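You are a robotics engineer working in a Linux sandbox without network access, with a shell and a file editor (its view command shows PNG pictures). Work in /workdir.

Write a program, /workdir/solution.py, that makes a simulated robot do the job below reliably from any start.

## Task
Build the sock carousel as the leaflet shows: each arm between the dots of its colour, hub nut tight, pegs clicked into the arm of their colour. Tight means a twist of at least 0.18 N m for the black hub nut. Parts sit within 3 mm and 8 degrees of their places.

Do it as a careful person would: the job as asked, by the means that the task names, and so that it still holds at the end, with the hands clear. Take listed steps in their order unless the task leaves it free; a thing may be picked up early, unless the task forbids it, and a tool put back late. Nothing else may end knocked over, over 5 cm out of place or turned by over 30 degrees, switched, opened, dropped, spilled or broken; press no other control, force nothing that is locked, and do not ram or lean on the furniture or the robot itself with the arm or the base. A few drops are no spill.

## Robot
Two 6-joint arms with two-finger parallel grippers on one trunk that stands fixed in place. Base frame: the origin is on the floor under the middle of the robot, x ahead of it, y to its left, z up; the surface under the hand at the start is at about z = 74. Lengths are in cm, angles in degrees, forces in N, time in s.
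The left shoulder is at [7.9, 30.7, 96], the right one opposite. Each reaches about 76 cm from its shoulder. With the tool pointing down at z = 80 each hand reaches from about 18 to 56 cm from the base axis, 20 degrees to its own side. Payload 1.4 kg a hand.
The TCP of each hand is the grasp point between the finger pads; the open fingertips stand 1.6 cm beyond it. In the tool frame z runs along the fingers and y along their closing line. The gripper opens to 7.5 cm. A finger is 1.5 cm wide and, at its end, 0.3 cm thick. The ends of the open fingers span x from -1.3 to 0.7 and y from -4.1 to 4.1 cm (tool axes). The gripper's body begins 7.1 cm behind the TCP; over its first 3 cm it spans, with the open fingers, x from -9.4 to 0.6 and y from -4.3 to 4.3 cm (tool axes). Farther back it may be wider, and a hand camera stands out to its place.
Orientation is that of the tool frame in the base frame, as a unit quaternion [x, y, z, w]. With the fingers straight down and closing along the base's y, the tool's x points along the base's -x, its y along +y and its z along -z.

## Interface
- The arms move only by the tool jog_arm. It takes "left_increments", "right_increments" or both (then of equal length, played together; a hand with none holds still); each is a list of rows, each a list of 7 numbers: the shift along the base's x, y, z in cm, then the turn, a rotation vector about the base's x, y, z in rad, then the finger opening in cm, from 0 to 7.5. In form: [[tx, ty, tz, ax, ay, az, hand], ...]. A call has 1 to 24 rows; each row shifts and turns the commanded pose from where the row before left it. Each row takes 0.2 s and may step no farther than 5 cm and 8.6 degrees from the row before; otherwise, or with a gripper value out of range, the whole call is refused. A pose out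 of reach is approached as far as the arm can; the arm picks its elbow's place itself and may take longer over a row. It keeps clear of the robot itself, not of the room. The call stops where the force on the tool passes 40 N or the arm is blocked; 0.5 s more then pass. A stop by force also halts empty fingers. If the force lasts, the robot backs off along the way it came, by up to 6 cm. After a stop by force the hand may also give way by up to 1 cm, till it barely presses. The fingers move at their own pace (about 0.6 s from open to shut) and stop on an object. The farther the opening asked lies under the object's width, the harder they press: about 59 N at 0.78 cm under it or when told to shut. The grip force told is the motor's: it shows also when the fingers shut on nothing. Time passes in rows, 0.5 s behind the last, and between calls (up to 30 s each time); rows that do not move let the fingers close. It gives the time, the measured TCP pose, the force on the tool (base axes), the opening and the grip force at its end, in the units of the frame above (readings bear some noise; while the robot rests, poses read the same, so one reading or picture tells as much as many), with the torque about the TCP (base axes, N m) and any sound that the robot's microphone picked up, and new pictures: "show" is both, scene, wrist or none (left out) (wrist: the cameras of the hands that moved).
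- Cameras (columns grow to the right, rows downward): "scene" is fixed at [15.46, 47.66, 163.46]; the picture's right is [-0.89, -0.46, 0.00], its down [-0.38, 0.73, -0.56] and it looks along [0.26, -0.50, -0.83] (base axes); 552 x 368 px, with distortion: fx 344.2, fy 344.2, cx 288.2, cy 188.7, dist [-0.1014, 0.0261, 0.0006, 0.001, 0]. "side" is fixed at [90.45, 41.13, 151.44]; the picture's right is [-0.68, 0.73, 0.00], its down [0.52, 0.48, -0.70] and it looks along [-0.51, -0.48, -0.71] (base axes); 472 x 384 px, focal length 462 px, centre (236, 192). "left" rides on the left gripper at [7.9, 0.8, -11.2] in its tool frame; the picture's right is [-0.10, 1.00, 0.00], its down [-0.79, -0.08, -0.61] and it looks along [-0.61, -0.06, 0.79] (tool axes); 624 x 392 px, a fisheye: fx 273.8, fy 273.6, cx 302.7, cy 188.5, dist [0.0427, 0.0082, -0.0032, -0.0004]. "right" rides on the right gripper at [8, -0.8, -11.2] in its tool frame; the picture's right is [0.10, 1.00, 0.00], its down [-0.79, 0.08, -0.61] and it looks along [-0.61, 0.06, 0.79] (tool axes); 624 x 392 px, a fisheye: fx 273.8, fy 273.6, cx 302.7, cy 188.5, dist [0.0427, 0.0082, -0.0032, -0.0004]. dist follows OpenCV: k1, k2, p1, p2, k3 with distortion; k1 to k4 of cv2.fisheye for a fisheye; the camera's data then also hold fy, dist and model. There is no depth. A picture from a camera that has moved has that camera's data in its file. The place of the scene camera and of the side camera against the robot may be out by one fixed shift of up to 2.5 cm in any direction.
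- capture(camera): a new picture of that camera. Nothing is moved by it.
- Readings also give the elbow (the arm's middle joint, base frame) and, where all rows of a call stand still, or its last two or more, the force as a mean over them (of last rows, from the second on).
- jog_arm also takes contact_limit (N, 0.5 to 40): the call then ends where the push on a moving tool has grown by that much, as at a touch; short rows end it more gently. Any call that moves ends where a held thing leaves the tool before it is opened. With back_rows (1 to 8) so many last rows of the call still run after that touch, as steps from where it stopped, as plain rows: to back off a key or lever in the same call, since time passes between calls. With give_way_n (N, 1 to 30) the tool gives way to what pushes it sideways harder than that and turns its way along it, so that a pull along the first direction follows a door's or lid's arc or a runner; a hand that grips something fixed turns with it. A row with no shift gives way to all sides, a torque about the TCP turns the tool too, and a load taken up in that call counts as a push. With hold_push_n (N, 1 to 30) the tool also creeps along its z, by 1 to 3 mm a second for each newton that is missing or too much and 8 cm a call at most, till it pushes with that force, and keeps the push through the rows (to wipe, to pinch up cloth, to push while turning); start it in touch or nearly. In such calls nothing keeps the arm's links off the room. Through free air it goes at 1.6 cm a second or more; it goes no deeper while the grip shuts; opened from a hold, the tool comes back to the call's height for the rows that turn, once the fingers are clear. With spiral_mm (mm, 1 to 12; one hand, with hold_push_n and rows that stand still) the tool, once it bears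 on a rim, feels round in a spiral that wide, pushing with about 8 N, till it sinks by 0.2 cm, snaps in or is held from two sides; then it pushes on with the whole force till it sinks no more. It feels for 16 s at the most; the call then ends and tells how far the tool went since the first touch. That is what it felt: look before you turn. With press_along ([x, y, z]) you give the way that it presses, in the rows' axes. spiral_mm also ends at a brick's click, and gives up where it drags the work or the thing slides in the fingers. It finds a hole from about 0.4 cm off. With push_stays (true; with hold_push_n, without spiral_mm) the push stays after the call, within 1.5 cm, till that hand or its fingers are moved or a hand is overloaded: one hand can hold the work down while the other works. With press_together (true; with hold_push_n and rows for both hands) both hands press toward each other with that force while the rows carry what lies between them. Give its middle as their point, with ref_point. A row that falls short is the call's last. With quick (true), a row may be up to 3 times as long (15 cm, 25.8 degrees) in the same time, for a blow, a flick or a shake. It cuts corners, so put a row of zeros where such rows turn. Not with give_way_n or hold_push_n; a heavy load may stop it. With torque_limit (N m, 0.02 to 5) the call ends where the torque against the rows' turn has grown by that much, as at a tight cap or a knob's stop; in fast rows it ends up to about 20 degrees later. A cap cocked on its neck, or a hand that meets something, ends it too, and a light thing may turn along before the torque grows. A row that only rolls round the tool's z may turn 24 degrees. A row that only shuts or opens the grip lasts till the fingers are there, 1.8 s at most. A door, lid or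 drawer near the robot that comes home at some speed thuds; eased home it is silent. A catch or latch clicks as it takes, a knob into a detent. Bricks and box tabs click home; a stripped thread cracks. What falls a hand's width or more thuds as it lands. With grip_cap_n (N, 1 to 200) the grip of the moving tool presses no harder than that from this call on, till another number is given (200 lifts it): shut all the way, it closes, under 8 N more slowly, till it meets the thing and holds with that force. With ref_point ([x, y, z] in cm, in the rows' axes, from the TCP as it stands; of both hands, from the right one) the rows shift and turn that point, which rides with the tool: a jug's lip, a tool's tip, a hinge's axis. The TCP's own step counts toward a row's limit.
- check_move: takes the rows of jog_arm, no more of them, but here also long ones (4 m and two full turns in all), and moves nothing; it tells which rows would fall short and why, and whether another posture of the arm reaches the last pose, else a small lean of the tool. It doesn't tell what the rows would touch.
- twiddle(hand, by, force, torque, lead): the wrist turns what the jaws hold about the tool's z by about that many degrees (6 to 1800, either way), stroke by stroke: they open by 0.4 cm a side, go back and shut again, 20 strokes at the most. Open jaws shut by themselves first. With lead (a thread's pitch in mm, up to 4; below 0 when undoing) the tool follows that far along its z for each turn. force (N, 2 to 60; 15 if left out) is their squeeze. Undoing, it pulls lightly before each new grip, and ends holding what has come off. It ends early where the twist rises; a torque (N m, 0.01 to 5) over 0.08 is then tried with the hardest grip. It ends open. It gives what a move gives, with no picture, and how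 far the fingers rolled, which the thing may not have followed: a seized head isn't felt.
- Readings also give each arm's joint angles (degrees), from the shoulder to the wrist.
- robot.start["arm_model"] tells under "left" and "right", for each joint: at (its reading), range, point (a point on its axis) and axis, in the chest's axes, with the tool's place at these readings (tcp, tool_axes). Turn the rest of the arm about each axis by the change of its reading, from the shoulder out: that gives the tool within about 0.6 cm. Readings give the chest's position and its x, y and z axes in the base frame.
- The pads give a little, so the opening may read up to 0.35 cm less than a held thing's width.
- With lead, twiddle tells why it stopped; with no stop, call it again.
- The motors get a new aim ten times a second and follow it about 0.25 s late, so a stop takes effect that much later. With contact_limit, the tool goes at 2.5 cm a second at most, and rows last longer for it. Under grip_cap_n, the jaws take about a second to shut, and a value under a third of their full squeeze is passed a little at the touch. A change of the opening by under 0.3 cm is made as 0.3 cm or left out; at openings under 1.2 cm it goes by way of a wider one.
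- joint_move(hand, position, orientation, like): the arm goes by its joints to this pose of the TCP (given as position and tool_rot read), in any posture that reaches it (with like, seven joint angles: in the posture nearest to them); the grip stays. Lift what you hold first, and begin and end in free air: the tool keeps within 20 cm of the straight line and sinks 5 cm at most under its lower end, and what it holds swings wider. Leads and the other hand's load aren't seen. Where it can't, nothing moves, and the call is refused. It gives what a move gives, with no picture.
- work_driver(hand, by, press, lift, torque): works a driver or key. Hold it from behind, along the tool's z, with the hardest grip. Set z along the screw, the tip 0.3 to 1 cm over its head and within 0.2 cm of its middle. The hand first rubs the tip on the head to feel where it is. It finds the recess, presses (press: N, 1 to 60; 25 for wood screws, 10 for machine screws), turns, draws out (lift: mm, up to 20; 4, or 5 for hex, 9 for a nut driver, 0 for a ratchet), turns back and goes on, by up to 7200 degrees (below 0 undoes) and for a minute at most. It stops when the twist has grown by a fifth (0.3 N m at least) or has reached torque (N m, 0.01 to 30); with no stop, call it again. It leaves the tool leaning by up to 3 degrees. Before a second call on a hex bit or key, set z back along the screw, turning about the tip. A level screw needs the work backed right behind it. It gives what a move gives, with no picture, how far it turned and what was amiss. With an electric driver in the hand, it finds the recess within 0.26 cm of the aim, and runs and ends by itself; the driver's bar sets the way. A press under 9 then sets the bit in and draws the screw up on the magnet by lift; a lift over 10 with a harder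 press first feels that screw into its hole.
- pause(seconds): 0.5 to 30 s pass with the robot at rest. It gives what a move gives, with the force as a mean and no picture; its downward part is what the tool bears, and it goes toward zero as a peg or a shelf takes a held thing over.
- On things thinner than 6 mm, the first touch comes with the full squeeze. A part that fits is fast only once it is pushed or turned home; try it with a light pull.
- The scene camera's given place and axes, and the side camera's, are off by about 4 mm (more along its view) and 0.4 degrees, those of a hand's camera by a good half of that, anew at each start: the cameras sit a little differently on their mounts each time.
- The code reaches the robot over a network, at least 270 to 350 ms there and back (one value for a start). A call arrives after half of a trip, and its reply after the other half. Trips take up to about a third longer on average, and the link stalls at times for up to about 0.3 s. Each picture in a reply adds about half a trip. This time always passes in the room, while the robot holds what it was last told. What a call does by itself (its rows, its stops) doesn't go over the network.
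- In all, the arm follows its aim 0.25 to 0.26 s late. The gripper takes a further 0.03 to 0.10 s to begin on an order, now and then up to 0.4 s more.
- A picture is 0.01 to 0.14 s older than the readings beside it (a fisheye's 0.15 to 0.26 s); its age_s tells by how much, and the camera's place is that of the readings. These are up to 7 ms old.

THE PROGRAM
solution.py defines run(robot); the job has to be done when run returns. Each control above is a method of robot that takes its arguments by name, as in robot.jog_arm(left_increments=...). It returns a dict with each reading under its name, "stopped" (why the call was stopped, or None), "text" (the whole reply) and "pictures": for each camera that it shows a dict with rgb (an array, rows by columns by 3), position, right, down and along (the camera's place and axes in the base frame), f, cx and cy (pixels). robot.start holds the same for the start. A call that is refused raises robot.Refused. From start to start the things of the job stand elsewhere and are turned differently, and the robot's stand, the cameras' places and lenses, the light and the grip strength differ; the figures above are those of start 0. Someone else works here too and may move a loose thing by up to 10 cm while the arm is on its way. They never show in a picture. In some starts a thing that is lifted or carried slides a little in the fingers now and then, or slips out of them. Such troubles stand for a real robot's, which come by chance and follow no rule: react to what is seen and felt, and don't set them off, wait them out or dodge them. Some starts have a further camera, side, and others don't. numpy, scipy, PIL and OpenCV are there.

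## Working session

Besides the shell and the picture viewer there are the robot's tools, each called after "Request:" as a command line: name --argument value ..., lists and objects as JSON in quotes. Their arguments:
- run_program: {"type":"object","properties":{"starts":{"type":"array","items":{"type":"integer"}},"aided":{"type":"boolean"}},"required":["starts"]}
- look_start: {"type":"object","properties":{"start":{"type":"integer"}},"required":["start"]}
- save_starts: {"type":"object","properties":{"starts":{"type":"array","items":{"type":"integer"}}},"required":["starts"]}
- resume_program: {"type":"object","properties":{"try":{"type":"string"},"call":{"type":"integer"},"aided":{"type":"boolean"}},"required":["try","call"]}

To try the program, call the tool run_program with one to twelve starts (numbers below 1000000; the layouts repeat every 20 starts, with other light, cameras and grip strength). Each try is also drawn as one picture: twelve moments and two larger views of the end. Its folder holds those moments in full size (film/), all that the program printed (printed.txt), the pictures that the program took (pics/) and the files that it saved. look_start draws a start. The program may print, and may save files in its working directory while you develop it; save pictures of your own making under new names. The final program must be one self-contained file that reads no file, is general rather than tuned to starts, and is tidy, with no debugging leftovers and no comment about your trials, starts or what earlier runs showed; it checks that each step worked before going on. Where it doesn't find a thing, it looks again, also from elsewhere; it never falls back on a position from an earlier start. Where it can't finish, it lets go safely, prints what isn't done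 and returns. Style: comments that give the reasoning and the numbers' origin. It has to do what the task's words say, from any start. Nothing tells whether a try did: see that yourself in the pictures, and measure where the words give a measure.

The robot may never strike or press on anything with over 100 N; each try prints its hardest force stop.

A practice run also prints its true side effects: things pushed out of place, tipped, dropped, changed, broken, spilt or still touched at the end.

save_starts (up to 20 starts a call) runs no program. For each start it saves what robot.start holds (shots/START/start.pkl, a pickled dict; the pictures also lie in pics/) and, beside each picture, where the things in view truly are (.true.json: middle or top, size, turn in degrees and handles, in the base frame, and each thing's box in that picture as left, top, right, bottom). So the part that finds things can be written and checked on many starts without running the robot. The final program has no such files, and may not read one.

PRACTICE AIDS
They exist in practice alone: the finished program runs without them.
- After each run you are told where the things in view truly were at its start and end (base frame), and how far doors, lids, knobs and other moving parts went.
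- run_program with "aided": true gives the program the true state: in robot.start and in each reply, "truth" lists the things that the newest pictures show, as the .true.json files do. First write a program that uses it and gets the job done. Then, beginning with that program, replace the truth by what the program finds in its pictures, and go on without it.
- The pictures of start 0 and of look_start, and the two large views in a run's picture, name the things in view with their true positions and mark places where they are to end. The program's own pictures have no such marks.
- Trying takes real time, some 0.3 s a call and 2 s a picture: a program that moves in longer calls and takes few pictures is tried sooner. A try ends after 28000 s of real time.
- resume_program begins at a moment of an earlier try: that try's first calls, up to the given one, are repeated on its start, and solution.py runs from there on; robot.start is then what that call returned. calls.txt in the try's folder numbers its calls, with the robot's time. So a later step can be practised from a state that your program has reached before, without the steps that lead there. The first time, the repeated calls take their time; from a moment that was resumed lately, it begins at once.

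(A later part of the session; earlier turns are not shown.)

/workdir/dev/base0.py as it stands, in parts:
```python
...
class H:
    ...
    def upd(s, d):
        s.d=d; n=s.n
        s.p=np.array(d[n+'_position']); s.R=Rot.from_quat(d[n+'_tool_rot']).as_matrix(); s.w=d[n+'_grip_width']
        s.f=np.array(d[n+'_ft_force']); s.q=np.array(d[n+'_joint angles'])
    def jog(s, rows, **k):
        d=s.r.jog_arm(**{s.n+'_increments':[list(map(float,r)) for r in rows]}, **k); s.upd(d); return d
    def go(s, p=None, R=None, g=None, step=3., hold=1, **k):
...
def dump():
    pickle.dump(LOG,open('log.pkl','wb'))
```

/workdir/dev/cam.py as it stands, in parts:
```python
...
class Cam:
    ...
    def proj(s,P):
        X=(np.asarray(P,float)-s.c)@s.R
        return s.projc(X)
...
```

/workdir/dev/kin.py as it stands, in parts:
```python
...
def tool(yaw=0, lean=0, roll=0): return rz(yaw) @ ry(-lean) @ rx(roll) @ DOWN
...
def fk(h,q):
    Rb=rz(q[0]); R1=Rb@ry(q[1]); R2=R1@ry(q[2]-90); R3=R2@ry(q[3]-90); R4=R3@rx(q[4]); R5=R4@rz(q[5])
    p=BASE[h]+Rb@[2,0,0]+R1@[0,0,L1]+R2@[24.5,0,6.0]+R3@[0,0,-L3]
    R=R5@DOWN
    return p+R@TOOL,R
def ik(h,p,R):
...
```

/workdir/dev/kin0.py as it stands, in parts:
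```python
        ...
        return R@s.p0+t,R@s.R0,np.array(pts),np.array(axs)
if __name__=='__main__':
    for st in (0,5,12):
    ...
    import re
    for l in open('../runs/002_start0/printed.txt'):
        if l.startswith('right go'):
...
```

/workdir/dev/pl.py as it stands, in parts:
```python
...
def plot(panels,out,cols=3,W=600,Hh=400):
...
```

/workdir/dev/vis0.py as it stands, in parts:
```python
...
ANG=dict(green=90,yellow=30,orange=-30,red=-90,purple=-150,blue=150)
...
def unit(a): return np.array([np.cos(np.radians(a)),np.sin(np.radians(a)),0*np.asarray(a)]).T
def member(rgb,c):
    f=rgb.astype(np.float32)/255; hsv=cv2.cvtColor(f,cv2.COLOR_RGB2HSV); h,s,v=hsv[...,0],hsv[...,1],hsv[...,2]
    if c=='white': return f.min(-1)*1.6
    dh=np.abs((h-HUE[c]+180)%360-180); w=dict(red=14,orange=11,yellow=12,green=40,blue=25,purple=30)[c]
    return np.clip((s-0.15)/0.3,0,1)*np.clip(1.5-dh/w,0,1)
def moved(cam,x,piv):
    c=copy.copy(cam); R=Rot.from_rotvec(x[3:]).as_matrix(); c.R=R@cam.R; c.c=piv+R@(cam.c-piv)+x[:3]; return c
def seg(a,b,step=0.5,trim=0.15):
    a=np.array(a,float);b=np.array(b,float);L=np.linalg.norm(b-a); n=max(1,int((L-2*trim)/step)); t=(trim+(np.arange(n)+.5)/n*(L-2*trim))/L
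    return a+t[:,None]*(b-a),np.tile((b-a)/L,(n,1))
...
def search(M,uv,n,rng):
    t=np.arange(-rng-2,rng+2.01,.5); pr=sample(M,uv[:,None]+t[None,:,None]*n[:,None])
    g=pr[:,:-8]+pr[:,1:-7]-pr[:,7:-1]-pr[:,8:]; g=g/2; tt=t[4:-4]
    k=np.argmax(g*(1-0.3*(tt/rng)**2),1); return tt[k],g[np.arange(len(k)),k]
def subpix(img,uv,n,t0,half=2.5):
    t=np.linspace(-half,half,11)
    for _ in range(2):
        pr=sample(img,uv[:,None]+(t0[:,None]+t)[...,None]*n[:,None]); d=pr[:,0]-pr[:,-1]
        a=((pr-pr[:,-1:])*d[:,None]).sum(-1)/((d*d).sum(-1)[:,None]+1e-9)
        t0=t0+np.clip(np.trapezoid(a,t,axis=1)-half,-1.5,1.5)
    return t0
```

```bash
cd /workdir/dev; cat >> vis0.py <<'E'
FINGER=np.array([[.75,0,1.75],[.75,.3,1.75],[-1,0,1.75],[-1,.3,1.75],[.7,.8,-1],[.7,2.5,-4.8],[.9,2.5,-6.6],[.9,0,-6.6],[-4.6,0,-4.1],[-4.6,2.5,-4.8],[-6,0,-6.6],[-6,2.5,-6.6]])
BODY=np.array([[x,y,z] for x in (.7,-9) for y in (-5,-2.5,0,2.5,5) for z in (-6.1,-13)])
def gripmask(cam,p,R,w,margin=5):
    m=np.zeros(cam.rgb.shape[:2],np.uint8)
    parts=[BODY]
    for s in (1,-1):
        F=FINGER*[1,s,1]+[0,s*w/2,0]
        parts+=[F[[0,1,2,3,4,8]],F[[4,5,6,7,8,9,10,11,0]]]
    for V in parts: cv2.fillConvexPoly(m,cv2.convexHull(np.round(cam.proj(V@R.T+p)).astype(np.int32)),1)
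    v,u=np.indices(m.shape); m[np.hypot(u-cam.cx,v-cam.cy)>290]=1; m[[0,-1]]=1
    return cv2.dilate(m,cv2.getStructuringElement(cv2.MORPH_ELLIPSE,(2*margin+1,)*2))>0
E
cat > ba.py <<'E'
from vis0 import *
from PIL import Image
import sys
GAM=float(sys.argv[1]) if len(sys.argv)>1 else 1
G0=dict(Ro=14.15,Ri=12.15,zt=75.7,rd=13.2,od=1.6,rr=0.55,Rh=3.6,zh=75.7,ws=0.6,zs=75.5,ah=76.1,aw=0.7,al=6.1,hx=5.3,hr=0.35,wx=0,wy=0,wa=0,bw=0,bc=0,bd=0,bh=0)
FIX=['wa','al']
NP=36;PH=0
def edges(G,W,c):
    """list of (P,T,N outward,class,biaskey); N = outward normal of the object in the top plane"""
    E=[]; W0=np.array([*W,0]); W=W0+[G['wx'],G['wy'],0]; Z=np.array([0,0,1.])
    def add(P,T,N,cl,b): E.append((P,T,N*np.ones_like(P),cl,b))
    for r,s in ((G['Ro'],1),(G['Ri'],-1)):
        a=np.arange(0,360,2.5)+1.25; U=unit(a); P=W+r*U+G['zt']*Z
        add(P,unit(a+90),s*U,'white','bw')
    a=np.arange(0,360,7.5); U=unit(a); add(W+G['Rh']*U+G['zh']*Z,unit(a+90),U,'white','bw')
    for a in (60,180,300):
        for s in (1,-1):
            P,T=seg(W+4.2*unit(a)+s*G['ws']*unit(a+90)+G['zs']*Z,W+11.5*unit(a)+s*G['ws']*unit(a+90)+G['zs']*Z); add(P,T,s*unit(a+90),'white','bw')
    for col,a in ANG.items():
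        for s in (1,-1):
            b=np.arange(0,360,30); add(W+G['rd']*unit(a)+s*G['od']*unit(a+90)+G['rr']*unit(b)+G['zt']*Z,unit(b+90),unit(b),'dot'+col,'bd')
    for col,(x,y) in dict(red=(-10,-25),yellow=(-5,-25),blue=(0,-25),orange=(-10,25),purple=(-5,25),green=(0,25)).items():
        o=W0+[x,y,0]; V=np.array([[1,1],[-1,1],[-1,-1],[1,-1]])*[G['aw'],G['al']]
        for i in range(4):
            A,B=V[i],V[(i+1)%4]; N=np.r_[(B-A)[1],-(B-A)[0],0]; N/=np.linalg.norm(N)
            n=24 if i%2 else 2; t=(np.arange(n)+.5)/n*.9+.05
            P=o+np.c_[A+t[:,None]*(B-A),np.full(n,G['ah'])]; T=np.tile(np.cross(Z,N),(n,1))
            k=np.abs(np.abs(t-.5)*12.2-2.5)>1.3 if i%2 else t>0
            add(P[k],T[k],N,col,'bc'); add(np.c_[P[:,:2],np.full(n,74.87)],T,N,'low'+col,'bc')
    return E
def stack(G,W,c):
    E=edges(G,W,c); return np.vstack([e[0] for e in E]),np.vstack([e[1] for e in E]),np.vstack([e[2] for e in E]),np.concatenate([[e[3]]*len(e[0]) for e in E]),np.concatenate([[e[4]]*len(e[0]) for e in E])
def assoc(v,G,rng):
    c=v['cam']; P,T,N,cl,b=stack(G,v['W'],c); facing=((c.c-P)*N).sum(1)>0
    low=np.char.startswith(cl,'low'); dot=np.char.startswith(cl,'dot'); ok=dot|(facing==low)
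    uv=c.proj(P); t=c.proj(P+.01*T)-uv; n=np.c_[t[:,1],-t[:,0]]; n/=np.linalg.norm(n,axis=1)[:,None]
    inn=np.where(low[:,None],[0,0,-1.],N); n*=np.sign(((c.proj(P+.01*inn)-uv)*n).sum(1))[:,None]
    iu=np.clip(np.round(uv),0,[623,391]).astype(int); ok&=~v['mask'][iu[:,1],iu[:,0]]&(np.linalg.norm(P-c.c,axis=1)<40)
    t0=np.zeros(len(P)); g=np.zeros(len(P))
    for k in set(cl):
        m=cl==k; col=k.replace('low','').replace('dot','')
        if col not in v: v[col]=member(c.rgb,col)
        t0[m],g[m]=search(v[col],uv[m],n[m],rng)
    t0=subpix(v['img'],uv,n,t0); ok&=g>np.where(cl=='white',.45,.4)
    v['idx']=np.where(ok)[0]; v['obs']=(uv+t0[:,None]*n)[ok]; v['n']=n[ok]; v['b']=b[ok]; v['cl']=cl[ok]
def res(v,G,x,P=None):
    if P is None: P=stack(G,v['W'],None)[0]
    c=moved(v['cam'],x,v['piv']); return ((c.proj(P[v['idx']])-v['obs'])*v['n']).sum(1)+np.array([G[k] for k in v['b']])
def load(run,W,sel):
    L=pickle.load(open(f'../runs/{run}/log.pkl','rb')); V=[]
    for i in sel:
        l=L[i]; c=Cam(l[4]['pictures'][l[1]]); V.append(dict(cam=c,cam0=c,W=W,piv=l[2],p=l[2],R=l[3],h=l[1],mask=gripmask(c,l[2],l[3],7.5),img=((c.rgb/255.)**GAM).astype(np.float32)))
    return V
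def fitpose(v,G):
    for rng in (16,12,8,5,3,2):
        assoc(v,G,rng); P=stack(G,v['W'],None)[0]
        r=least_squares(lambda x:res(v,G,x,P),np.zeros(6),loss='cauchy',f_scale=rng/6,x_scale=[1,1,1,.05,.05,.05]); v['cam']=moved(v['cam'],r.x,v['piv'])
def draw(v,G,S=3):
    im=cv2.resize(v['cam'].rgb,None,fx=S,fy=S,interpolation=cv2.INTER_CUBIC); r=res(v,G,np.zeros(6))
    for o,n,e in zip(v['obs'],v['n'],r):
        a=(o+.5)*S-.5; cv2.line(im,tuple(np.round(a).astype(int)),tuple(np.round(a-n*e*S*5).astype(int)),(255,0,255),1)
    return im
if __name__=='__main__':
    V=load('002_start0',(42.5,-11),[0,5,6,7,8,9,11,12,13])+load('003_start9',(37.5,-6),[6]); G=dict(G0)
    for v in V: fitpose(v,G)
    K=[k for k in G if k not in FIX]
    for it in range(3):
        for v in V: assoc(v,G,2)
        def f(x):
            g=dict(G); g.update(zip(K,x)); Ps={W:stack(g,W,None)[0] for W in set(v['W'] for v in V)}
            return np.concatenate([res(v,g,x[len(K)+6*i:][:6],Ps[v['W']]) for i,v in enumerate(V)])
        r=least_squares(f,np.r_[[G[k] for k in K],np.zeros(6*len(V))],loss='cauchy',f_scale=.25,x_scale='jac',max_nfev=15)
        G.update(zip(K,r.x))
        for i,v in enumerate(V): v['cam']=moved(v['cam'],r.x[len(K)+6*i:][:6],v['piv'])
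        print({k:round(float(x),3) for k,x in G.items()},np.median(np.abs(r.fun)))
    for v in V:
        dR=v['cam'].R@v['cam0'].R.T; print(len(v['idx']),np.median(np.abs(res(v,G,np.zeros(6)))).round(2),'dp',v['cam'].c+dR@(v['p']-v['cam0'].c)-v['p'],'dr',np.degrees(Rot.from_matrix(dR).as_rotvec()))
    pickle.dump((G,[(v['cam'],v['W']) for v in V]),open('/tmp/ba.pkl','wb'))
    Image.fromarray(np.vstack([draw(V[3],G)[:900],draw(V[4],G)[:900]])).save('/tmp/a.png')
E
time python3 ba.py 2.2; python3 ba.py 1
```

```text
Traceback (most recent call last):
  File "/workdir/dev/ba.py", line 65, in <module>
    for v in V: fitpose(v,G)
                ~~~~~~~^^^^^
  File "/workdir/dev/ba.py", line 56, in fitpose
    assoc(v,G,rng); P=stack(G,v['W'],None)[0]
    ~~~~~^^^^^^^^^
  File "/workdir/dev/ba.py", line 42, in assoc
    if col not in v: v[col]=member(c.rgb,col)
                            ~~~~~~^^^^^^^^^^^
  File "/workdir/dev/vis0.py", line 11, in member
    dh=np.abs((h-HUE[c]+180)%360-180); w=dict(red=14,orange=11,yellow=12,green=40,blue=25,purple=30)[c]
                 ~~~^^^
KeyError: 'yel'

real	0m0.750s
user	0m0.612s
sys	0m0.231s
Traceback (most recent call last):
  File "/workdir/dev/ba.py", line 65, in <module>
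    for v in V: fitpose(v,G)
                ~~~~~~~^^^^^
  File "/workdir/dev/ba.py", line 56, in fitpose
    assoc(v,G,rng); P=stack(G,v['W'],None)[0]
    ~~~~~^^^^^^^^^
  File "/workdir/dev/ba.py", line 42, in assoc
    if col not in v: v[col]=member(c.rgb,col)
                            ~~~~~~^^^^^^^^^^^
  File "/workdir/dev/vis0.py", line 11, in member
    dh=np.abs((h-HUE[c]+180)%360-180); w=dict(red=14,orange=11,yellow=12,green=40,blue=25,purple=30)[c]
                 ~~~^^^
KeyError: 'yel'
```

View /tmp/a.png

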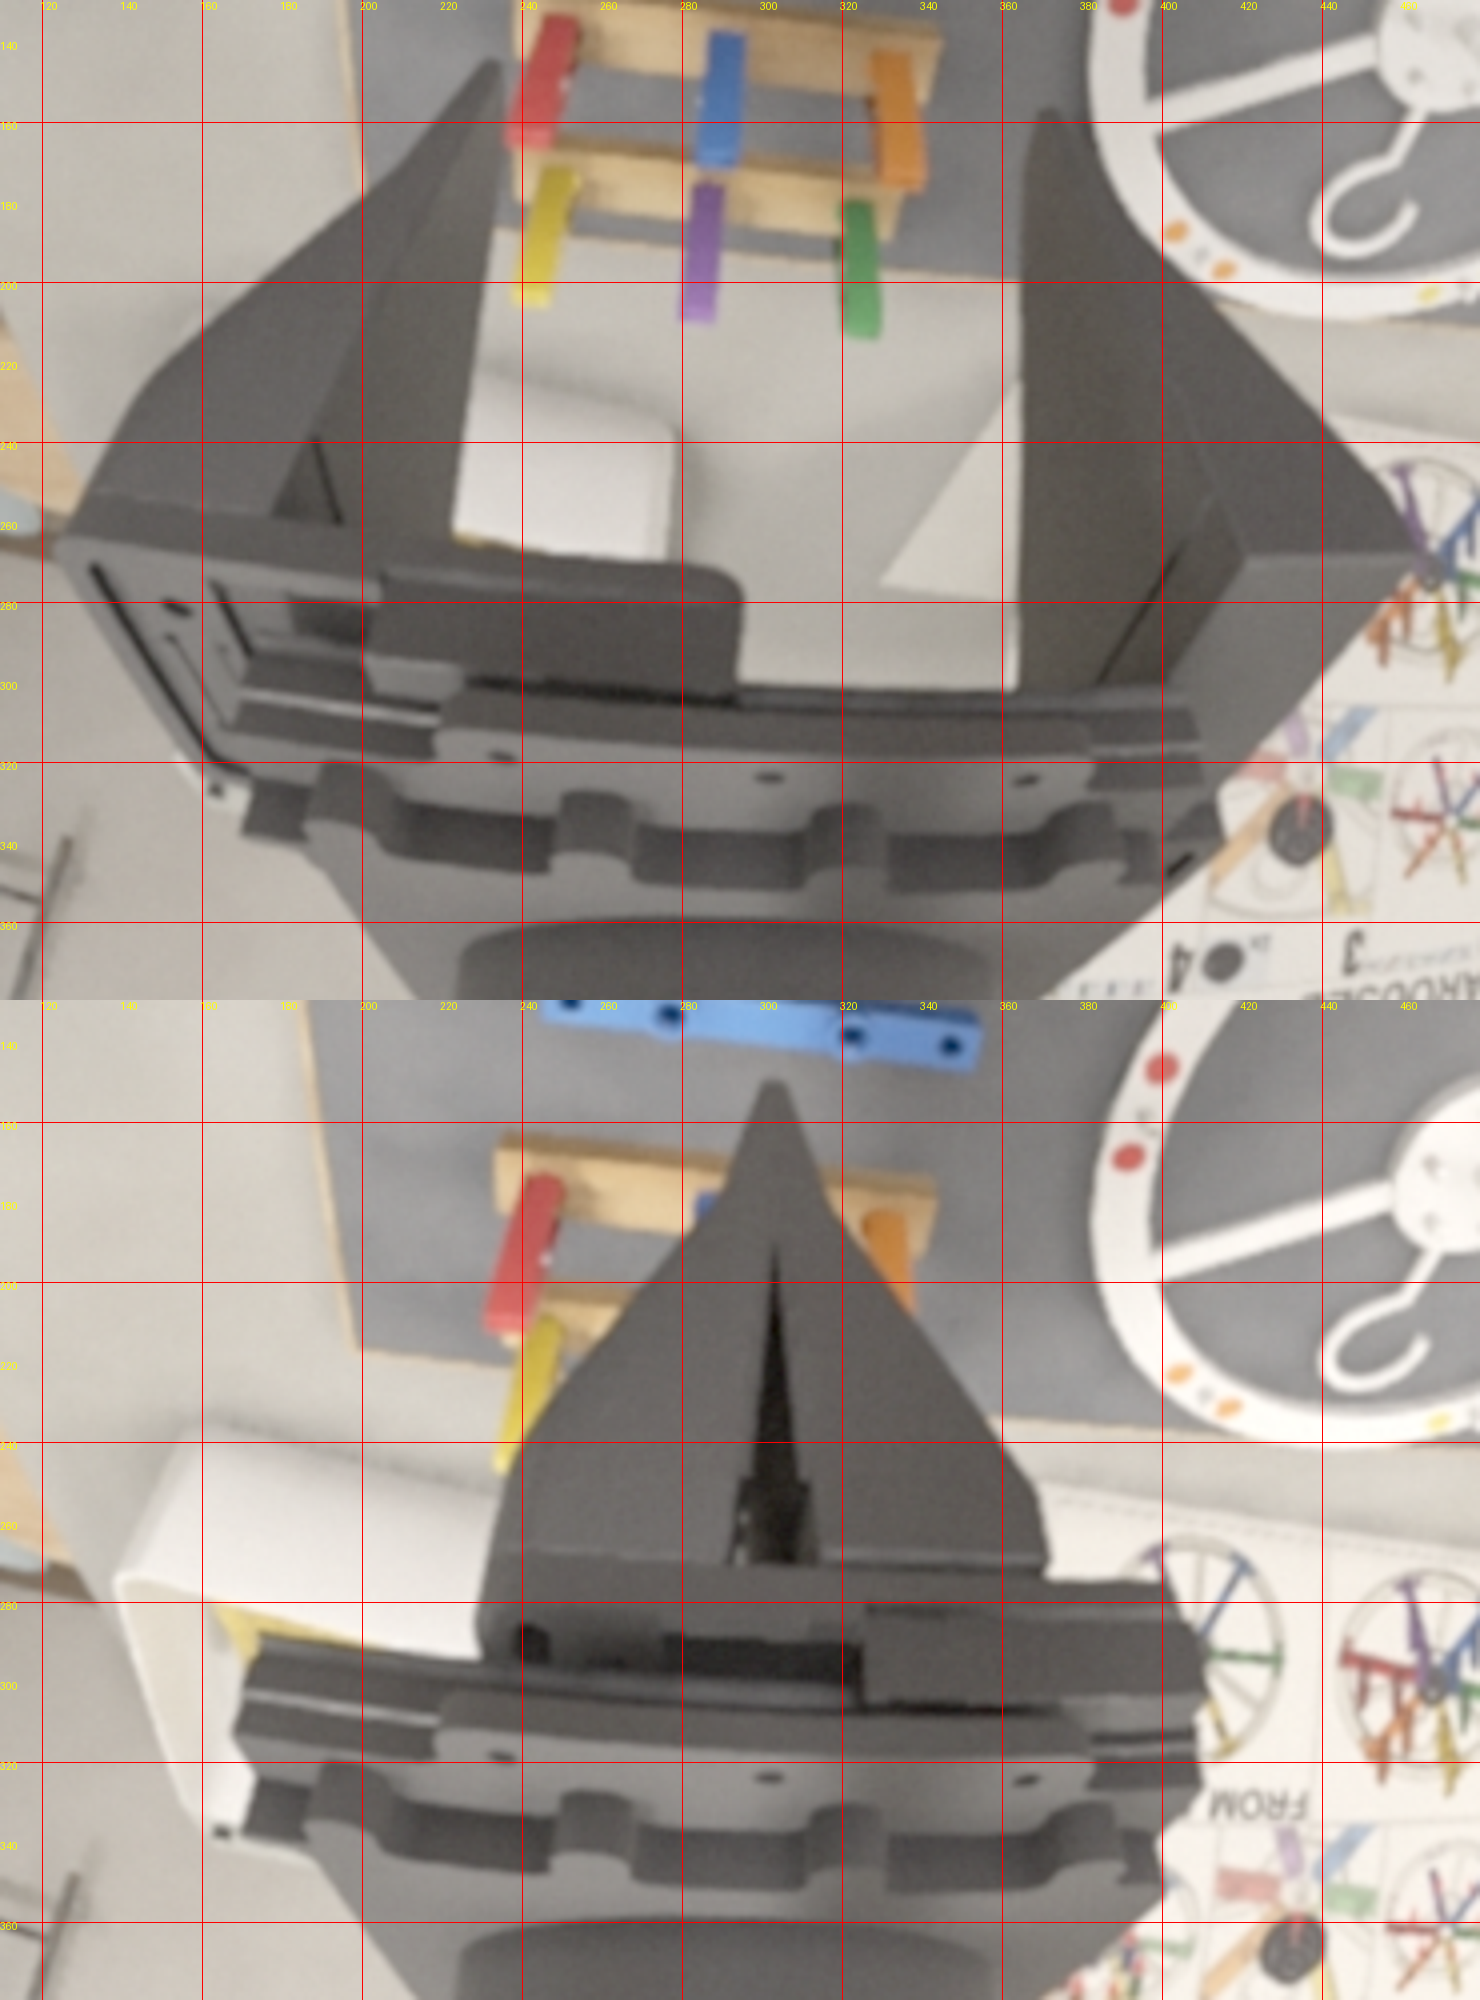

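```bash
cd /workdir/dev; sed -i "s/col=k.replace('low','').replace('dot','')/col=k.removeprefix('low').removeprefix('dot')/" ba.py; time python3 ba.py 2.2; python3 ba.py 1
```

```text
{'Ro': 14.115, 'Ri': 12.352, 'zt': 75.692, 'rd': 13.161, 'od': 1.519, 'rr': 0.522, 'Rh': 3.39, 'zh': 75.712, 'ws': 0.519, 'zs': 75.303, 'ah': 76.047, 'aw': 0.697, 'al': 6.1, 'hx': 644.193, 'hr': 1287.955, 'wx': 1.597, 'wy': -0.109, 'wa': 0.0, 'bw': 0.29, 'bc': -0.133, 'bd': 0.527, 'bh': 218.488} 0.541713893401305
{'Ro': 14.207, 'Ri': 12.417, 'zt': 75.692, 'rd': 13.23, 'od': 1.6, 'rr': 0.518, 'Rh': 3.499, 'zh': 75.68, 'ws': 0.534, 'zs': 75.331, 'ah': 76.074, 'aw': 0.692, 'al': 6.1, 'hx': 644.193, 'hr': 1287.955, 'wx': 1.557, 'wy': -0.112, 'wa': 0.0, 'bw': 0.315, 'bc': -0.127, 'bd': 0.3, 'bh': 218.488} 0.28712769662356197
{'Ro': 14.18, 'Ri': 12.433, 'zt': 75.714, 'rd': 13.214, 'od': 1.62, 'rr': 0.616, 'Rh': 3.566, 'zh': 75.666, 'ws': 0.583, 'zs': 75.365, 'ah': 76.103, 'aw': 0.688, 'al': 6.1, 'hx': 644.193, 'hr': 1287.955, 'wx': 1.493, 'wy': -0.018, 'wa': 0.0, 'bw': 0.152, 'bc': -0.148, 'bd': -0.463, 'bh': 218.488} 0.15489447035036613
172 0.34 dp [ 0.31 -0.29  0.43] dr [ 0.62 -0.24  1.63]
403 0.28 dp [-0.13 -0.21  0.41] dr [ 0.28 -1.52  1.31]
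337 0.14 dp [-0.04 -0.27  0.48] dr [ 0.05 -0.85  1.44]
366 0.14 dp [-0.36 -0.27  0.42] dr [-0.23 -0.4   1.58]
185 0.11 dp [-0.08  0.05  0.48] dr [ 0.13 -1.1   1.57]
167 0.11 dp [ 0.06 -0.01  0.42] dr [ 0.17 -1.34  1.67]
206 0.15 dp [-0.33 -0.15  0.61] dr [-0.45 -1.16  1.48]
141 0.14 dp [-0.15 -0.01  0.52] dr [0.74 0.02 1.56]
213 0.16 dp [-0.09  0.04  0.6 ] dr [-0.14 -1.28  1.57]
248 0.14 dp [ 0.35 -1.01  0.02] dr [-1.65  2.03  2.25]
{'Ro': 14.085, 'Ri': 12.349, 'zt': 75.744, 'rd': 13.196, 'od': 1.613, 'rr': 0.489, 'Rh': 3.399, 'zh': 75.775, 'ws': 0.529, 'zs': 75.44, 'ah': 76.141, 'aw': 0.703, 'al': 6.1, 'hx': 1738.16, 'hr': 5334.802, 'wx': 1.167, 'wy': -0.128, 'wa': 0.0, 'bw': 0.79, 'bc': -0.436, 'bd': 0.359, 'bh': -1645.333} 0.2466289070892958
{'Ro': 14.09, 'Ri': 12.378, 'zt': 75.812, 'rd': 13.135, 'od': 1.601, 'rr': 0.523, 'Rh': 3.527, 'zh': 75.743, 'ws': 0.557, 'zs': 75.492, 'ah': 76.174, 'aw': 0.691, 'al': 6.1, 'hx': 1738.16, 'hr': 5334.802, 'wx': 1.374, 'wy': -0.125, 'wa': 0.0, 'bw': 0.505, 'bc': -0.447, 'bd': -0.004, 'bh': -1645.333} 0.2392284393139288
{'Ro': 14.095, 'Ri': 12.378, 'zt': 75.796, 'rd': 13.142, 'od': 1.611, 'rr': 0.576, 'Rh': 3.54, 'zh': 75.762, 'ws': 0.567, 'zs': 75.454, 'ah': 76.161, 'aw': 0.69, 'al': 6.1, 'hx': 1738.16, 'hr': 5334.802, 'wx': 1.419, 'wy': -0.118, 'wa': 0.0, 'bw': 0.433, 'bc': -0.394, 'bd': -0.299, 'bh': -1645.333} 0.1814970815837356
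175 0.37 dp [ 0.26 -0.68  0.18] dr [ 1.71 -0.29  1.67]
405 0.17 dp [-0.03 -0.24  0.39] dr [ 0.06 -1.28  1.47]
337 0.15 dp [-0.03 -0.39  0.48] dr [ 0.18 -0.69  1.51]
364 0.2 dp [-0.35 -0.37  0.42] dr [-0.18 -0.52  1.63]
191 0.14 dp [-0.1   0.09  0.49] dr [ 0.13 -1.2   1.51]
168 0.15 dp [0.04 0.02 0.41] dr [ 0.24 -1.37  1.66]
204 0.16 dp [-0.36 -0.13  0.65] dr [-0.47 -1.15  1.46]
140 0.16 dp [-0.01 -0.05  0.37] dr [0.87 0.62 1.55]
213 0.2 dp [-0.07  0.05  0.6 ] dr [-0.17 -1.13  1.54]
244 0.3 dp [ 0.42 -1.11 -0.01] dr [-1.57  2.33  2.41]
real	0m11.436s
user	0m13.274s
sys	0m0.196s
```

```bash
cd /workdir/dev; sed -i "s/Ro=14.15,Ri=12.15/Ro=14.2,Ri=12.4/; s/wx=0,/wx=1.5,/; s/zs=75.5/zs=75.4/; s/FIX=\['wa','al'\]/FIX=['wa','al','hx','hr','bh']/; s/for it in range(3)/for it in range(5)/" ba.py; python3 ba.py 2.2 | tail -12; python3 - <<'E'
from ba import *
G,C=pickle.load(open('/tmp/ba.pkl','rb'))
from pl import plot
V=load('002_start0',(42.5,-11),[0,5,6,7,8,9,11,12,13])
S=[];S2=[]
for v,(c,W) in list(zip(V,C))[1:4]:
    v['img']=((c.rgb/255.)**2.2).astype(np.float32)
    for r,s,out in ((G['Ro'],1,S),(G['Ri'],-1,S2)):
        a=np.arange(60,300,.5); U=unit(a); P=np.array([W[0]+G['wx'],W[1],G['zt']])+r*U
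        uv=c.proj(P); d=c.proj(P+.1*s*U)-uv; t=c.proj(P+.1*unit(a+90))-uv; n=np.c_[t[:,1],-t[:,0]]; n/=np.linalg.norm(n,axis=1)[:,None]; n*=np.sign((n*d).sum(1))[:,None]
        t0=subpix(v['img'],uv,n,np.zeros(len(a))); e=t0/(d*n).sum(1)*.1*s; e[np.abs(e)>.15]=np.nan; e[((c.c-P)*U*s).sum(1)>0]=np.nan; out.append((a,r+e))
plot([('outer',S),('inner',S2)],'/tmp/b.png',1,1600,350)
E
```

```text
{'Ro': 14.182, 'Ri': 12.429, 'zt': 75.694, 'rd': 13.212, 'od': 1.622, 'rr': 0.61, 'Rh': 3.579, 'zh': 75.643, 'ws': 0.583, 'zs': 75.351, 'ah': 76.087, 'aw': 0.69, 'al': 6.1, 'hx': 5.3, 'hr': 0.35, 'wx': 1.508, 'wy': -0.006, 'wa': 0.0, 'bw': 0.077, 'bc': -0.104, 'bd': -0.329, 'bh': 0.0} 0.13126706345212735
{'Ro': 14.182, 'Ri': 12.429, 'zt': 75.694, 'rd': 13.212, 'od': 1.622, 'rr': 0.61, 'Rh': 3.579, 'zh': 75.643, 'ws': 0.583, 'zs': 75.351, 'ah': 76.087, 'aw': 0.69, 'al': 6.1, 'hx': 5.3, 'hr': 0.35, 'wx': 1.508, 'wy': -0.006, 'wa': 0.0, 'bw': 0.077, 'bc': -0.104, 'bd': -0.325, 'bh': 0.0} 0.13123858538735758
174 0.17 dp [-0.02 -0.15  0.52] dr [ 0.18 -1.21  1.5 ]
397 0.14 dp [ 0.04 -0.17  0.42] dr [ 0.19 -1.15  1.51]
331 0.13 dp [-0.03 -0.26  0.45] dr [ 0.09 -0.86  1.45]
362 0.13 dp [-0.34 -0.26  0.4 ] dr [-0.22 -0.4   1.58]
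190 0.1 dp [-0.08  0.03  0.49] dr [ 0.12 -1.04  1.55]
164 0.09 dp [ 0.06 -0.01  0.42] dr [ 0.14 -1.32  1.66]
206 0.15 dp [-0.33 -0.15  0.6 ] dr [-0.47 -1.15  1.47]
141 0.12 dp [-0.17  0.02  0.52] dr [ 0.65 -0.07  1.56]
211 0.19 dp [-0.21  0.14  0.85] dr [-0.64 -1.23  1.29]
251 0.13 dp [ 0.36 -1.   -0.01] dr [-1.65  2.    2.25]
```

View /tmp/b.png

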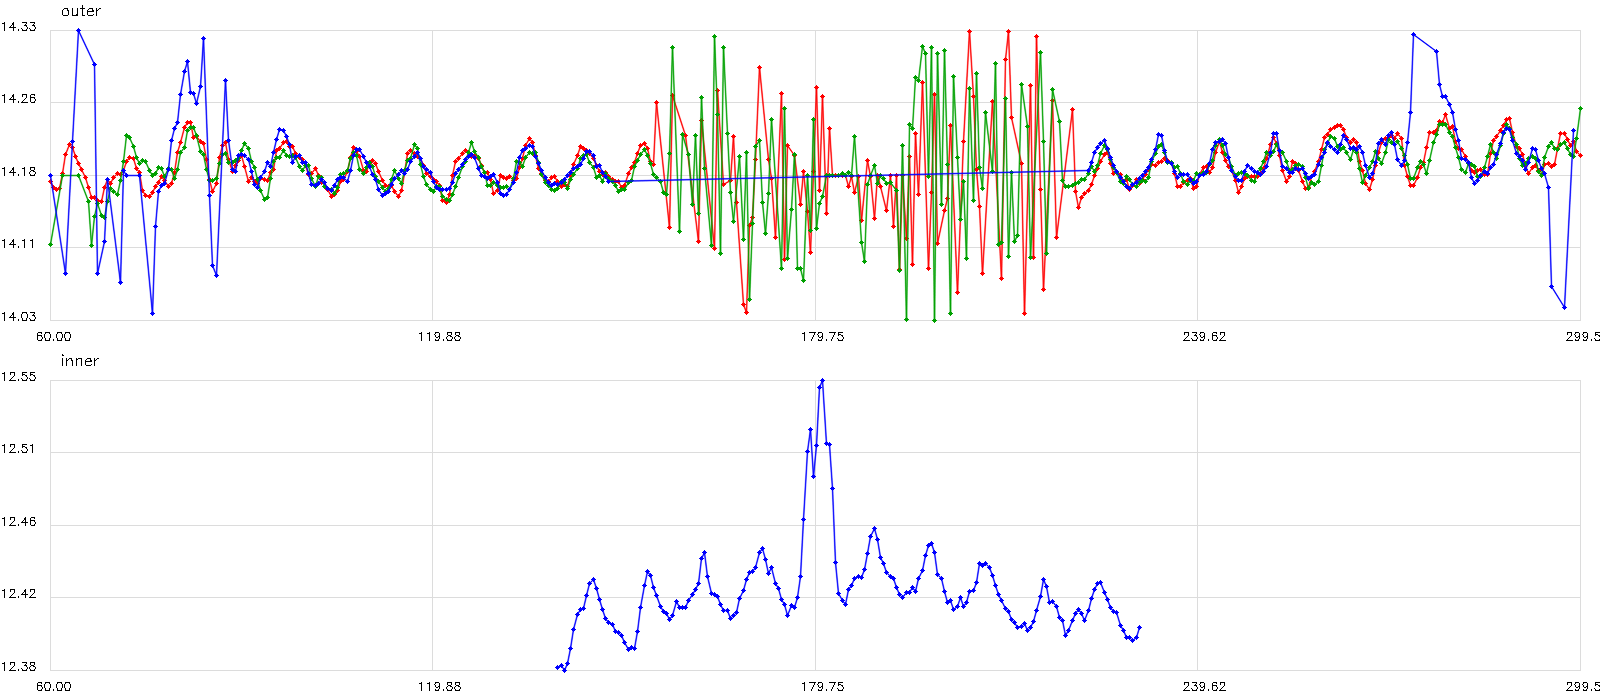

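```bash
cd /workdir/dev; python3 - <<'E'
import ba
from ba import *
ba.GAM=2.2
G,C=pickle.load(open('/tmp/ba.pkl','rb'))
V=load('003_start9',(37.5,-6),range(6,42))
mp=np.mean([v['R'].T@(v['cam'].c-v['p']) for v in V],0); mR=Rot.from_matrix([v['R'].T@v['cam'].R for v in V]).mean().as_matrix()
print(mp)
last=np.zeros(6)
for i,v in enumerate(V):
    v['cam']=moved(v['cam'],np.r_[0.36,-1,0,np.radians([-1.65,2,2.25])],v['piv']); fitpose(v,G)
    R=v['cam'].R@mR.T; p=v['cam'].c-R@mp; R0=v['cam0'].R@mR.T; p0=v['cam0'].c-R0@mp
    q=ik('right',p,R); q0=ik('right',p0,R0)
    print(i//6,i%6,q0,q-q0,p-p0,np.median(np.abs(res(v,G,np.zeros(6)))).round(2))
V=load('002_start0',(42.5,-11),[0,5,6,7,8,9,11,12,13])
mp=np.mean([v['R'].T@(v['cam'].c-v['p']) for v in V],0); mR=Rot.from_matrix([v['R'].T@v['cam'].R for v in V]).mean().as_matrix()
for v,(c,W) in zip(V,C):
    R=c.R@mR.T; p=c.c-R@mp; R0=v['cam0'].R@mR.T; p0=v['cam0'].c-R0@mp
    q=ik('right',p,R); q0=ik('right',p0,R0); print(q0,q-q0)
E
```

```text
[  7.94  -0.7  -11.15]
0 0 [ 33.7   31.01  95.6   44.4   -4.5  -32.12] [-1.26  1.77 -2.76  3.3   0.19  3.53] [ 0.36 -1.   -0.01] 0.13
0 1 [ 33.3   31.05  95.6   44.41  -4.53 -32.07] [-0.87  1.72 -2.74  3.27  0.23  3.48] [ 0.21 -0.76  0.02] 0.12
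0 2 [ 32.74  31.02  95.67  44.38  -4.54 -32.02] [-0.82  1.78 -2.87  3.36  0.21  3.41] [ 0.21 -0.72  0.03] 0.12
0 3 [ 32.2   31.07  95.62  44.38  -4.54 -32.03] [-0.79  1.74 -2.8   3.32  0.21  3.41] [ 0.18 -0.71  0.03] 0.13
0 4 [ 32.61  31.05  95.62  44.39  -4.53 -32.07] [-1.21  1.73 -2.78  3.3   0.21  3.47] [ 0.33 -0.95  0.03] 0.13
0 5 [ 32.85  31.04  95.61  44.39  -4.51 -32.12] [-1.25  1.72 -2.74  3.28  0.18  3.52] [ 0.35 -1.    0.02] 0.13
1 0 [ 32.77  33.8   95.7   44.22  -4.57 -32.11] [-1.17  1.73 -2.88  3.38  0.11  3.42] [ 0.36 -0.93  0.08] 0.14
1 1 [ 32.79  33.62  95.66  44.31  -4.66 -32.14] [-1.21  1.91 -2.83  3.27  0.21  3.46] [ 0.33 -0.94 -0.06] 0.13
1 2 [ 32.62  32.65  95.6   44.39  -4.62 -32.1 ] [-1.03  1.99 -2.8   3.23  0.18  3.41] [ 0.26 -0.86 -0.13] 0.12
1 3 [ 32.75  30.98  95.47  44.48  -4.63 -32.16] [-1.14  1.91 -2.59  3.08  0.17  3.46] [ 0.27 -0.96 -0.17] 0.13
1 4 [ 32.76  31.11  95.61  44.08  -4.64 -32.13] [-1.15  1.8  -2.87  3.37  0.16  3.4 ] [ 0.33 -0.92  0.01] 0.13
1 5 [ 32.76  32.4   95.69  44.    -4.63 -32.18] [-1.17  1.77 -2.9   3.39  0.2   3.51] [ 0.34 -0.92  0.05] 0.13
2 0 [ 32.78  32.35  97.79  44.13  -4.68 -32.16] [-1.19  1.82 -2.78  3.25  0.16  3.48] [ 0.33 -0.92  0.  ] 0.13
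2 1 [ 32.69  32.31  96.55  44.07  -4.69 -32.15] [-1.12  1.85 -2.8   3.29  0.21  3.5 ] [ 0.29 -0.89 -0.03] 0.11
2 2 [ 32.74  32.3   95.    44.05  -4.73 -32.12] [-1.14  1.83 -2.6   3.26  0.22  3.43] [ 0.21 -0.98 -0.12] 0.12
2 3 [ 32.72  32.26  93.65  44.08  -4.74 -32.15] [-1.12  1.9  -2.8   3.28  0.19  3.45] [ 0.28 -0.94 -0.11] 0.14
2 4 [ 32.73  32.3   95.02  44.03  -4.73 -32.09] [-1.12  1.86 -2.87  3.35  0.17  3.38] [ 0.31 -0.92 -0.04] 0.14
2 5 [ 32.75  32.34  96.44  44.08  -4.71 -32.12] [-1.17  1.85 -2.85  3.32  0.19  3.45] [ 0.33 -0.92 -0.01] 0.13
3 0 [ 32.77  32.3   96.43  46.52  -4.72 -32.16] [-1.17  1.82 -2.76  3.07  0.13  3.46] [ 0.37 -0.88  0.01] 0.12
3 1 [ 32.76  32.33  96.16  44.93  -4.72 -32.11] [-1.17  1.85 -2.79  3.27  0.19  3.44] [ 0.31 -0.92 -0.02] 0.13
3 2 [ 32.75  32.34  96.15  42.78  -4.76 -32.13] [-1.15  1.79 -2.72  3.31  0.21  3.44] [ 0.27 -0.95 -0.05] 0.12
3 3 [ 32.75  32.29  96.25  40.79  -4.79 -32.2 ] [-1.15  1.8  -2.78  3.31  0.25  3.52] [ 0.3  -0.94 -0.08] 0.11
3 4 [ 32.8   32.29  96.19  42.81  -4.75 -32.14] [-1.2   1.87 -2.82  3.23  0.2   3.43] [ 0.36 -0.94 -0.07] 0.13
3 5 [ 32.77  32.3   96.21  45.05  -4.71 -32.16] [-1.19  1.85 -2.83  3.13  0.17  3.49] [ 0.39 -0.9  -0.01] 0.12
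4 0 [ 32.8   32.32  96.16  44.59  -3.57 -32.17] [-1.24  1.86 -2.8   3.33 -0.04  3.5 ] [ 0.37 -1.03 -0.03] 0.13
4 1 [ 32.78  32.38  96.13  44.6   -4.27 -32.17] [-1.19  1.76 -2.73  3.28  0.21  3.5 ] [ 0.3  -0.95  0.01] 0.12
4 2 [ 32.81  32.33  96.14  44.57  -6.05 -32.18] [-1.22  1.78 -2.71  3.21  0.26  3.5 ] [ 0.3  -0.95 -0.01] 0.12
4 3 [ 32.77  32.31  96.15  44.54  -7.14 -32.2 ] [-1.17  1.82 -2.77  3.22  0.25  3.53] [ 0.3  -0.92 -0.01] 0.14
4 4 [ 32.74  32.29  96.21  44.46  -6.23 -32.15] [-1.13  1.87 -2.86  3.33 -0.06  3.46] [ 0.34 -0.96 -0.01] 0.13
4 5 [ 32.81  32.28  96.16  44.38  -5.18 -32.17] [-1.21  1.85 -2.76  3.23 -0.08  3.49] [ 0.37 -1.02 -0.04] 0.11
5 0 [ 32.73  32.29  96.21  44.35  -5.34 -30.69] [-1.12  1.84 -2.81  3.25  0.08  3.36] [ 0.33 -0.91 -0.01] 0.11
5 1 [ 32.75  32.32  96.19  44.32  -5.36 -31.64] [-1.12  1.86 -2.87  3.37  0.07  3.48] [ 0.32 -0.93  0.  ] 0.13
5 2 [ 32.82  32.3   96.22  44.31  -5.34 -32.82] [-1.23  1.81 -2.79  3.28  0.09  3.54] [ 0.35 -0.99 -0.01] 0.12
5 3 [ 32.78  32.33  96.17  44.31  -5.35 -34.29] [-1.18  1.81 -2.78  3.32  0.08  3.53] [ 0.31 -0.98 -0.01] 0.13
5 4 [ 32.8   32.33  96.14  44.37  -5.35 -33.3 ] [-1.19  1.8  -2.74  3.24  0.07  3.37] [ 0.33 -0.97 -0.02] 0.1
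5 5 [ 32.77  32.32  96.11  44.39  -5.34 -32.1 ] [-1.17  1.76 -2.64  3.15  0.07  3.38] [ 0.31 -0.96 -0.03] 0.12
[-9.09 24.82 80.38 74.03 -0.29  9.47] [-0.24 -1.22  0.37 -0.33  0.42  1.73]
[ 26.04  35.67  75.47  67.73  -1.17 -25.75] [ 0.03 -1.32  0.99 -0.82 -0.29  1.5 ]
[ 26.1   40.39  84.05  54.71  -1.14 -25.88] [-0.06 -1.37  1.11 -0.59 -0.27  1.52]
[ 31.5   28.21 114.05  22.87  -8.97 -29.47] [ 0.11 -1.49  1.32 -0.3  -0.    1.55]
[-10.17  24.8  116.56  38.71  -1.22   9.78] [ 0.07 -1.73  1.01 -0.31  0.31  1.48]
[-24.88  32.7  103.84  42.19  -1.21  24.46] [-0.12 -1.48  1.09 -0.78  0.74  1.76]
[-10.57  17.35 124.37  12.67   5.47  10.04] [-0.4  -2.06  1.47 -0.44  0.6   1.8 ]
[ -3.79  32.84  85.56  56.61  -8.23 -65.5 ] [-0.24 -0.66 -0.13  0.53  0.81  1.75]
[-9.56 19.49 96.52 63.84 -1.16  9.48] [ 0.53 -2.14  0.71  0.1  -0.43  0.77]
```

```bash
cd /workdir/dev; cat > e3.py <<'E'
REC=[]
def goqs(h,qs,tag,**k):
    rows=[]
    for q in qs:
        p,R=fk(h.n,q); rows.append([*(p-h.cp),*Rot.from_matrix(R@h.cR.T).as_rotvec(),h.g]); h.cp=p; h.cR=R
    d=h.jog(rows,**k); REC.append((tag,h.n,np.array(qs),{a:b for a,b in d.items() if a!='pictures'})); return ik(h.n,h.p,h.R)
def run(robot):
    R=H(robot,'right'); rng=np.random.default_rng(0)
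    print(robot.check_move(right_increments=[[1,0,0,0,0,0,7.5],[60,0,0,0,0,0,7.5]]))
    for name,P,T in (('a',[40,-8,82],tool(0,10)),('b',[47,-2,82],tool(30,25)),('c',[33,-20,82],tool(-90,0))):
        R.go(np.array(P)+[0,0,6],T)
        lag=np.array([.35,1.4,1.1,1.5,1.1,.7])
        for speed in (3,8):
          for it in range(10):
            p=np.array(P)+np.r_[rng.uniform(-.3,.3,2),0]
            qa=ik('right',p+[0,0,2.5],T); qb=ik('right',p,T); s=np.sign(qb-qa); s[np.abs(qb-qa)<1e-3]=1
            q1=qa-s*(lag+1); qc=ik('right',R.cp,R.cR)
            qs=[(qc+q1)/2,q1,q1,qa,qa+s*lag]+[ik('right',p+[0,0,2.5*(1-(k+1)/speed)],T)+s*lag for k in range(speed)]
            q=goqs(R,qs,f'{name}{speed}'); print(name,speed,s,q-qb,R.p-p)
          print()
        for it in range(10):
            p=np.array(P)+np.r_[rng.uniform(-.3,.3,2),0]; qb=ik('right',p,T)
            qs=[qb+lag*a for a in (0,1.6,1.6,0,-1.4,-1.4,0,1.25,1.25,0,-1.1,-1.1,0,1,1,0,-.9,-.9,0)]
            q=goqs(R,qs,f'{name}d'); print(name,'dither',q-qb,R.p-p)
        R.go(np.array(P)+[0,0,6],T)
    R.go([40,-20,92],tool(0,0))
    for k in range(3):
        t=tool(10*k,10); d=robot.joint_move(hand='right',position=[40,-20+2*k,90],orientation=list(Rot.from_matrix(t).as_quat())); R.upd(d); R.cp=np.array([40,-20+2*k,90.]); R.cR=t
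        print(d['time'],ik('right',R.p,R.R)-ik('right',R.cp,R.cR),R.f); 
        R.go(R.cp+[3,3,3]); R.go(R.cp-[3,3,3])
    print(d['text'])
    pickle.dump(REC,open('rec.pkl','wb'))
E
cat base0.py kin.py e3.py > ../solution.py
```

```text
(no output)
```

Request:
run_program --starts '[9]'

```text
start 9: the program ran to its end; ended at 348 s after 107 calls; force stops 0; side effects: none; picture: runs/004_start9/film.png
truly, at the start (base frame, cm): red carousel arm middle [27.5, -31.0, 75.6], turned -90.0 degrees; orange carousel arm middle [27.5, 19.0, 75.6], turned -90.0 degrees; yellow carousel arm middle [32.5, -31.0, 75.6], turned -90.0 degrees; green carousel arm middle [37.5, 19.0, 75.6], turned -90.0 degrees; blue carousel arm middle [37.5, -31.0, 75.6], turned -90.0 degrees; purple carousel arm middle [32.5, 19.0, 75.6], turned -90.0 degrees; red swivel peg middle [50.0, 14.5, 78.7], turned 0.0 degrees; red swivel peg middle [44.0, -36.9, 78.7], turned 0.0 degrees; orange swivel peg middle [44.0, 19.7, 78.7], turned 0.0 degrees; orange swivel peg middle [44.0, -26.5, 78.7], turned 0.0 degrees; yellow swivel peg middle [50.0, -36.9, 78.7], turned 0.0 degrees; yellow swivel peg middle [50.0, 19.7, 78.7], turned 0.0 degrees; green swivel peg middle [50.0, -26.5, 78.7], turned 0.0 degrees; green swivel peg middle [44.0, 24.9, 78.7], turned 0.0 degrees; blue swivel peg middle [44.0, -31.7, 78.7], turned 0.0 degrees; blue swivel peg middle [44.0, 14.5, 78.7], turned 0.0 degrees
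truly, at the end (base frame, cm): red carousel arm middle [27.5, -31.0, 75.6], turned -90.0 degrees; orange carousel arm middle [27.5, 19.0, 75.6], turned -90.0 degrees; yellow carousel arm middle [32.5, -31.0, 75.6], turned -90.0 degrees; green carousel arm middle [37.5, 19.0, 75.6], turned -90.0 degrees; blue carousel arm middle [37.5, -31.0, 75.6], turned -90.0 degrees; purple carousel arm middle [32.5, 19.0, 75.6], turned -90.0 degrees; red swivel peg middle [50.0, 14.5, 78.7], turned 0.0 degrees; red swivel peg middle [44.0, -36.9, 78.7], turned 0.0 degrees; orange swivel peg middle [44.0, 19.7, 78.7], turned 0.0 degrees; orange swivel peg middle [44.0, -26.5, 78.7], turned 0.0 degrees; yellow swivel peg middle [50.0, -36.9, 78.7], turned 0.0 degrees; yellow swivel peg middle [50.0, 19.7, 78.7], turned 0.0 degrees; green swivel peg middle [50.0, -26.5, 78.7], turned 0.0 degrees; green swivel peg middle [44.0, 24.9, 78.7], turned 0.0 degrees; blue swivel peg middle [44.0, -31.7, 78.7], turned 0.0 degrees; blue swivel peg middle [44.0, 14.5, 78.7], turned 0.0 degrees
0.19  0.99] [ 0.26 -0.57  0.02]
c dither [-0.89  0.12  0.11 -0.3  -0.1   0.97] [ 0.1  -0.45 -0.1 ]
c dither [-1.05  0.1  -0.07 -0.19 -0.03  1.37] [ 0.18 -0.49 -0.02]
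c dither [-0.95  0.02 -0.05  0.03  0.    1.27] [ 0.08 -0.45  0.01]
right go [ 33. -20.  88.] -> [ 32.56 -20.54  87.25] err [-0.44 -0.54 -0.75] [-0.16  0.97  0.16] w 7.49 f [-1.   0.5 -2. ] q [ 10.8   6.    0.  123.5  51.5  90.  100.6] None t 332.5
right go [ 40. -20.  92.] -> [ 40.01 -20.85  92.26] err [ 0.01 -0.85  0.26] [ 0.23 -1.03 -1.37] w 7.49 f [-5.3 -2.5 -1.8] q [13.2 27.   0.  84.  68.  90.  14.6] None t 336.2
337.4 [-0.41  1.88 -1.17  3.16  1.16  0.84] [5.1 0.8 0.8]
right go [ 43. -17.  93.] -> [ 43.12 -16.91  93.43] err [0.12 0.09 0.43] [ 1.23 -1.02  0.45] w 7.49 f [-6.3 -3.1 -2. ] q [18.4 26.5  0.  81.2 61.4 92.3 17.9] None t 338.8
right go [ 40. -20.  90.] -> [ 39.6  -19.6   89.45] err [-0.4   0.4  -0.55] [-0.08  2.09 -0.35] w 7.49 f [6.  1.9 0.4] q [16.3 22.   0.  97.  53.5 92.3 16.4] None t 340.3
341.4 [-0.27  0.32  0.99  0.47 -0.58 -1.9 ] [-1.2  0.3 -1.2]
right go [ 43. -15.  93.] -> [ 43.15 -15.19  93.35] err [ 0.15 -0.19  0.35] [ 0.37 -1.38  0.27] w 7.49 f [-6.2 -3.5 -2.6] q [21.4 28.   0.  79.2 61.6 92.1 11. ] None t 342.8
right go [ 40. -18.  90.] -> [ 39.73 -17.74  89.41] err [-0.27  0.26 -0.59] [-0.99  1.74 -0.4 ] w 7.49 f [5.7 3.5 0.7] q [19.7 23.4  0.  95.1 53.6 92.1 10. ] None t 344.2
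345.4 [-0.37  0.19  1.26  0.27 -1.03 -1.67] [-3.  -1.2 -1.8]
right go [ 43. -13.  93.] -> [ 43.2  -13.47  93.32] err [ 0.2  -0.47  0.32] [-0.12 -1.44  0.08] w 7.49 f [-5.3 -3.6 -1.8] q [24.1 29.8  0.  76.5 62.4 91.3  3.8] None t 346.8
right go [ 40. -16.  90.] -> [ 39.81 -15.78  89.3 ] err [-0.19  0.22 -0.7 ] [-1.51  1.47 -0.57] w 7.49 f [5.5 2.7 0.3] q [23.  25.1  0.  92.8 54.  91.4  3.3] None t 348.3
time: 345.4
left_position: [28.82, 41.78, 98.21]
left_tool_rot: [-0.007, 1.0, -0.002, -0.014]
left_ft_force: [0.0, -0.5, -0.4]
left_ft_torque: [0.01, 0.03, 0.0]
left_grip_width: 7.49
left_grip_force: 0.2
left_joint angles: [-23.3, 6.7, 0.0, 97.2, 77.5, 90.4, -22.5]
left_elbow: [10.69, 32.01, 122.19]
right_position: [39.41, -16.68, 89.36]
right_tool_rot: [-0.155, 0.985, 0.004, 0.073]
right_ft_force: [-3.0, -1.2, -1.8]
right_ft_torque: [-0.1, 0.01, -0.05]
right_grip_width: 7.49
right_grip_force: 0.2
right_joint angles: [21.9, 23.4, 0.0, 95.1, 53.2, 91.4, 3.9]
right_elbow: [17.58, -25.28, 120.21]
chest position: [-0.0, 0.02, 96.0]
chest axes: [[1.0, 0.0, 0.0], [0.0, 1.0, 0.0], [0.0, 0.0, 1.0]]
```

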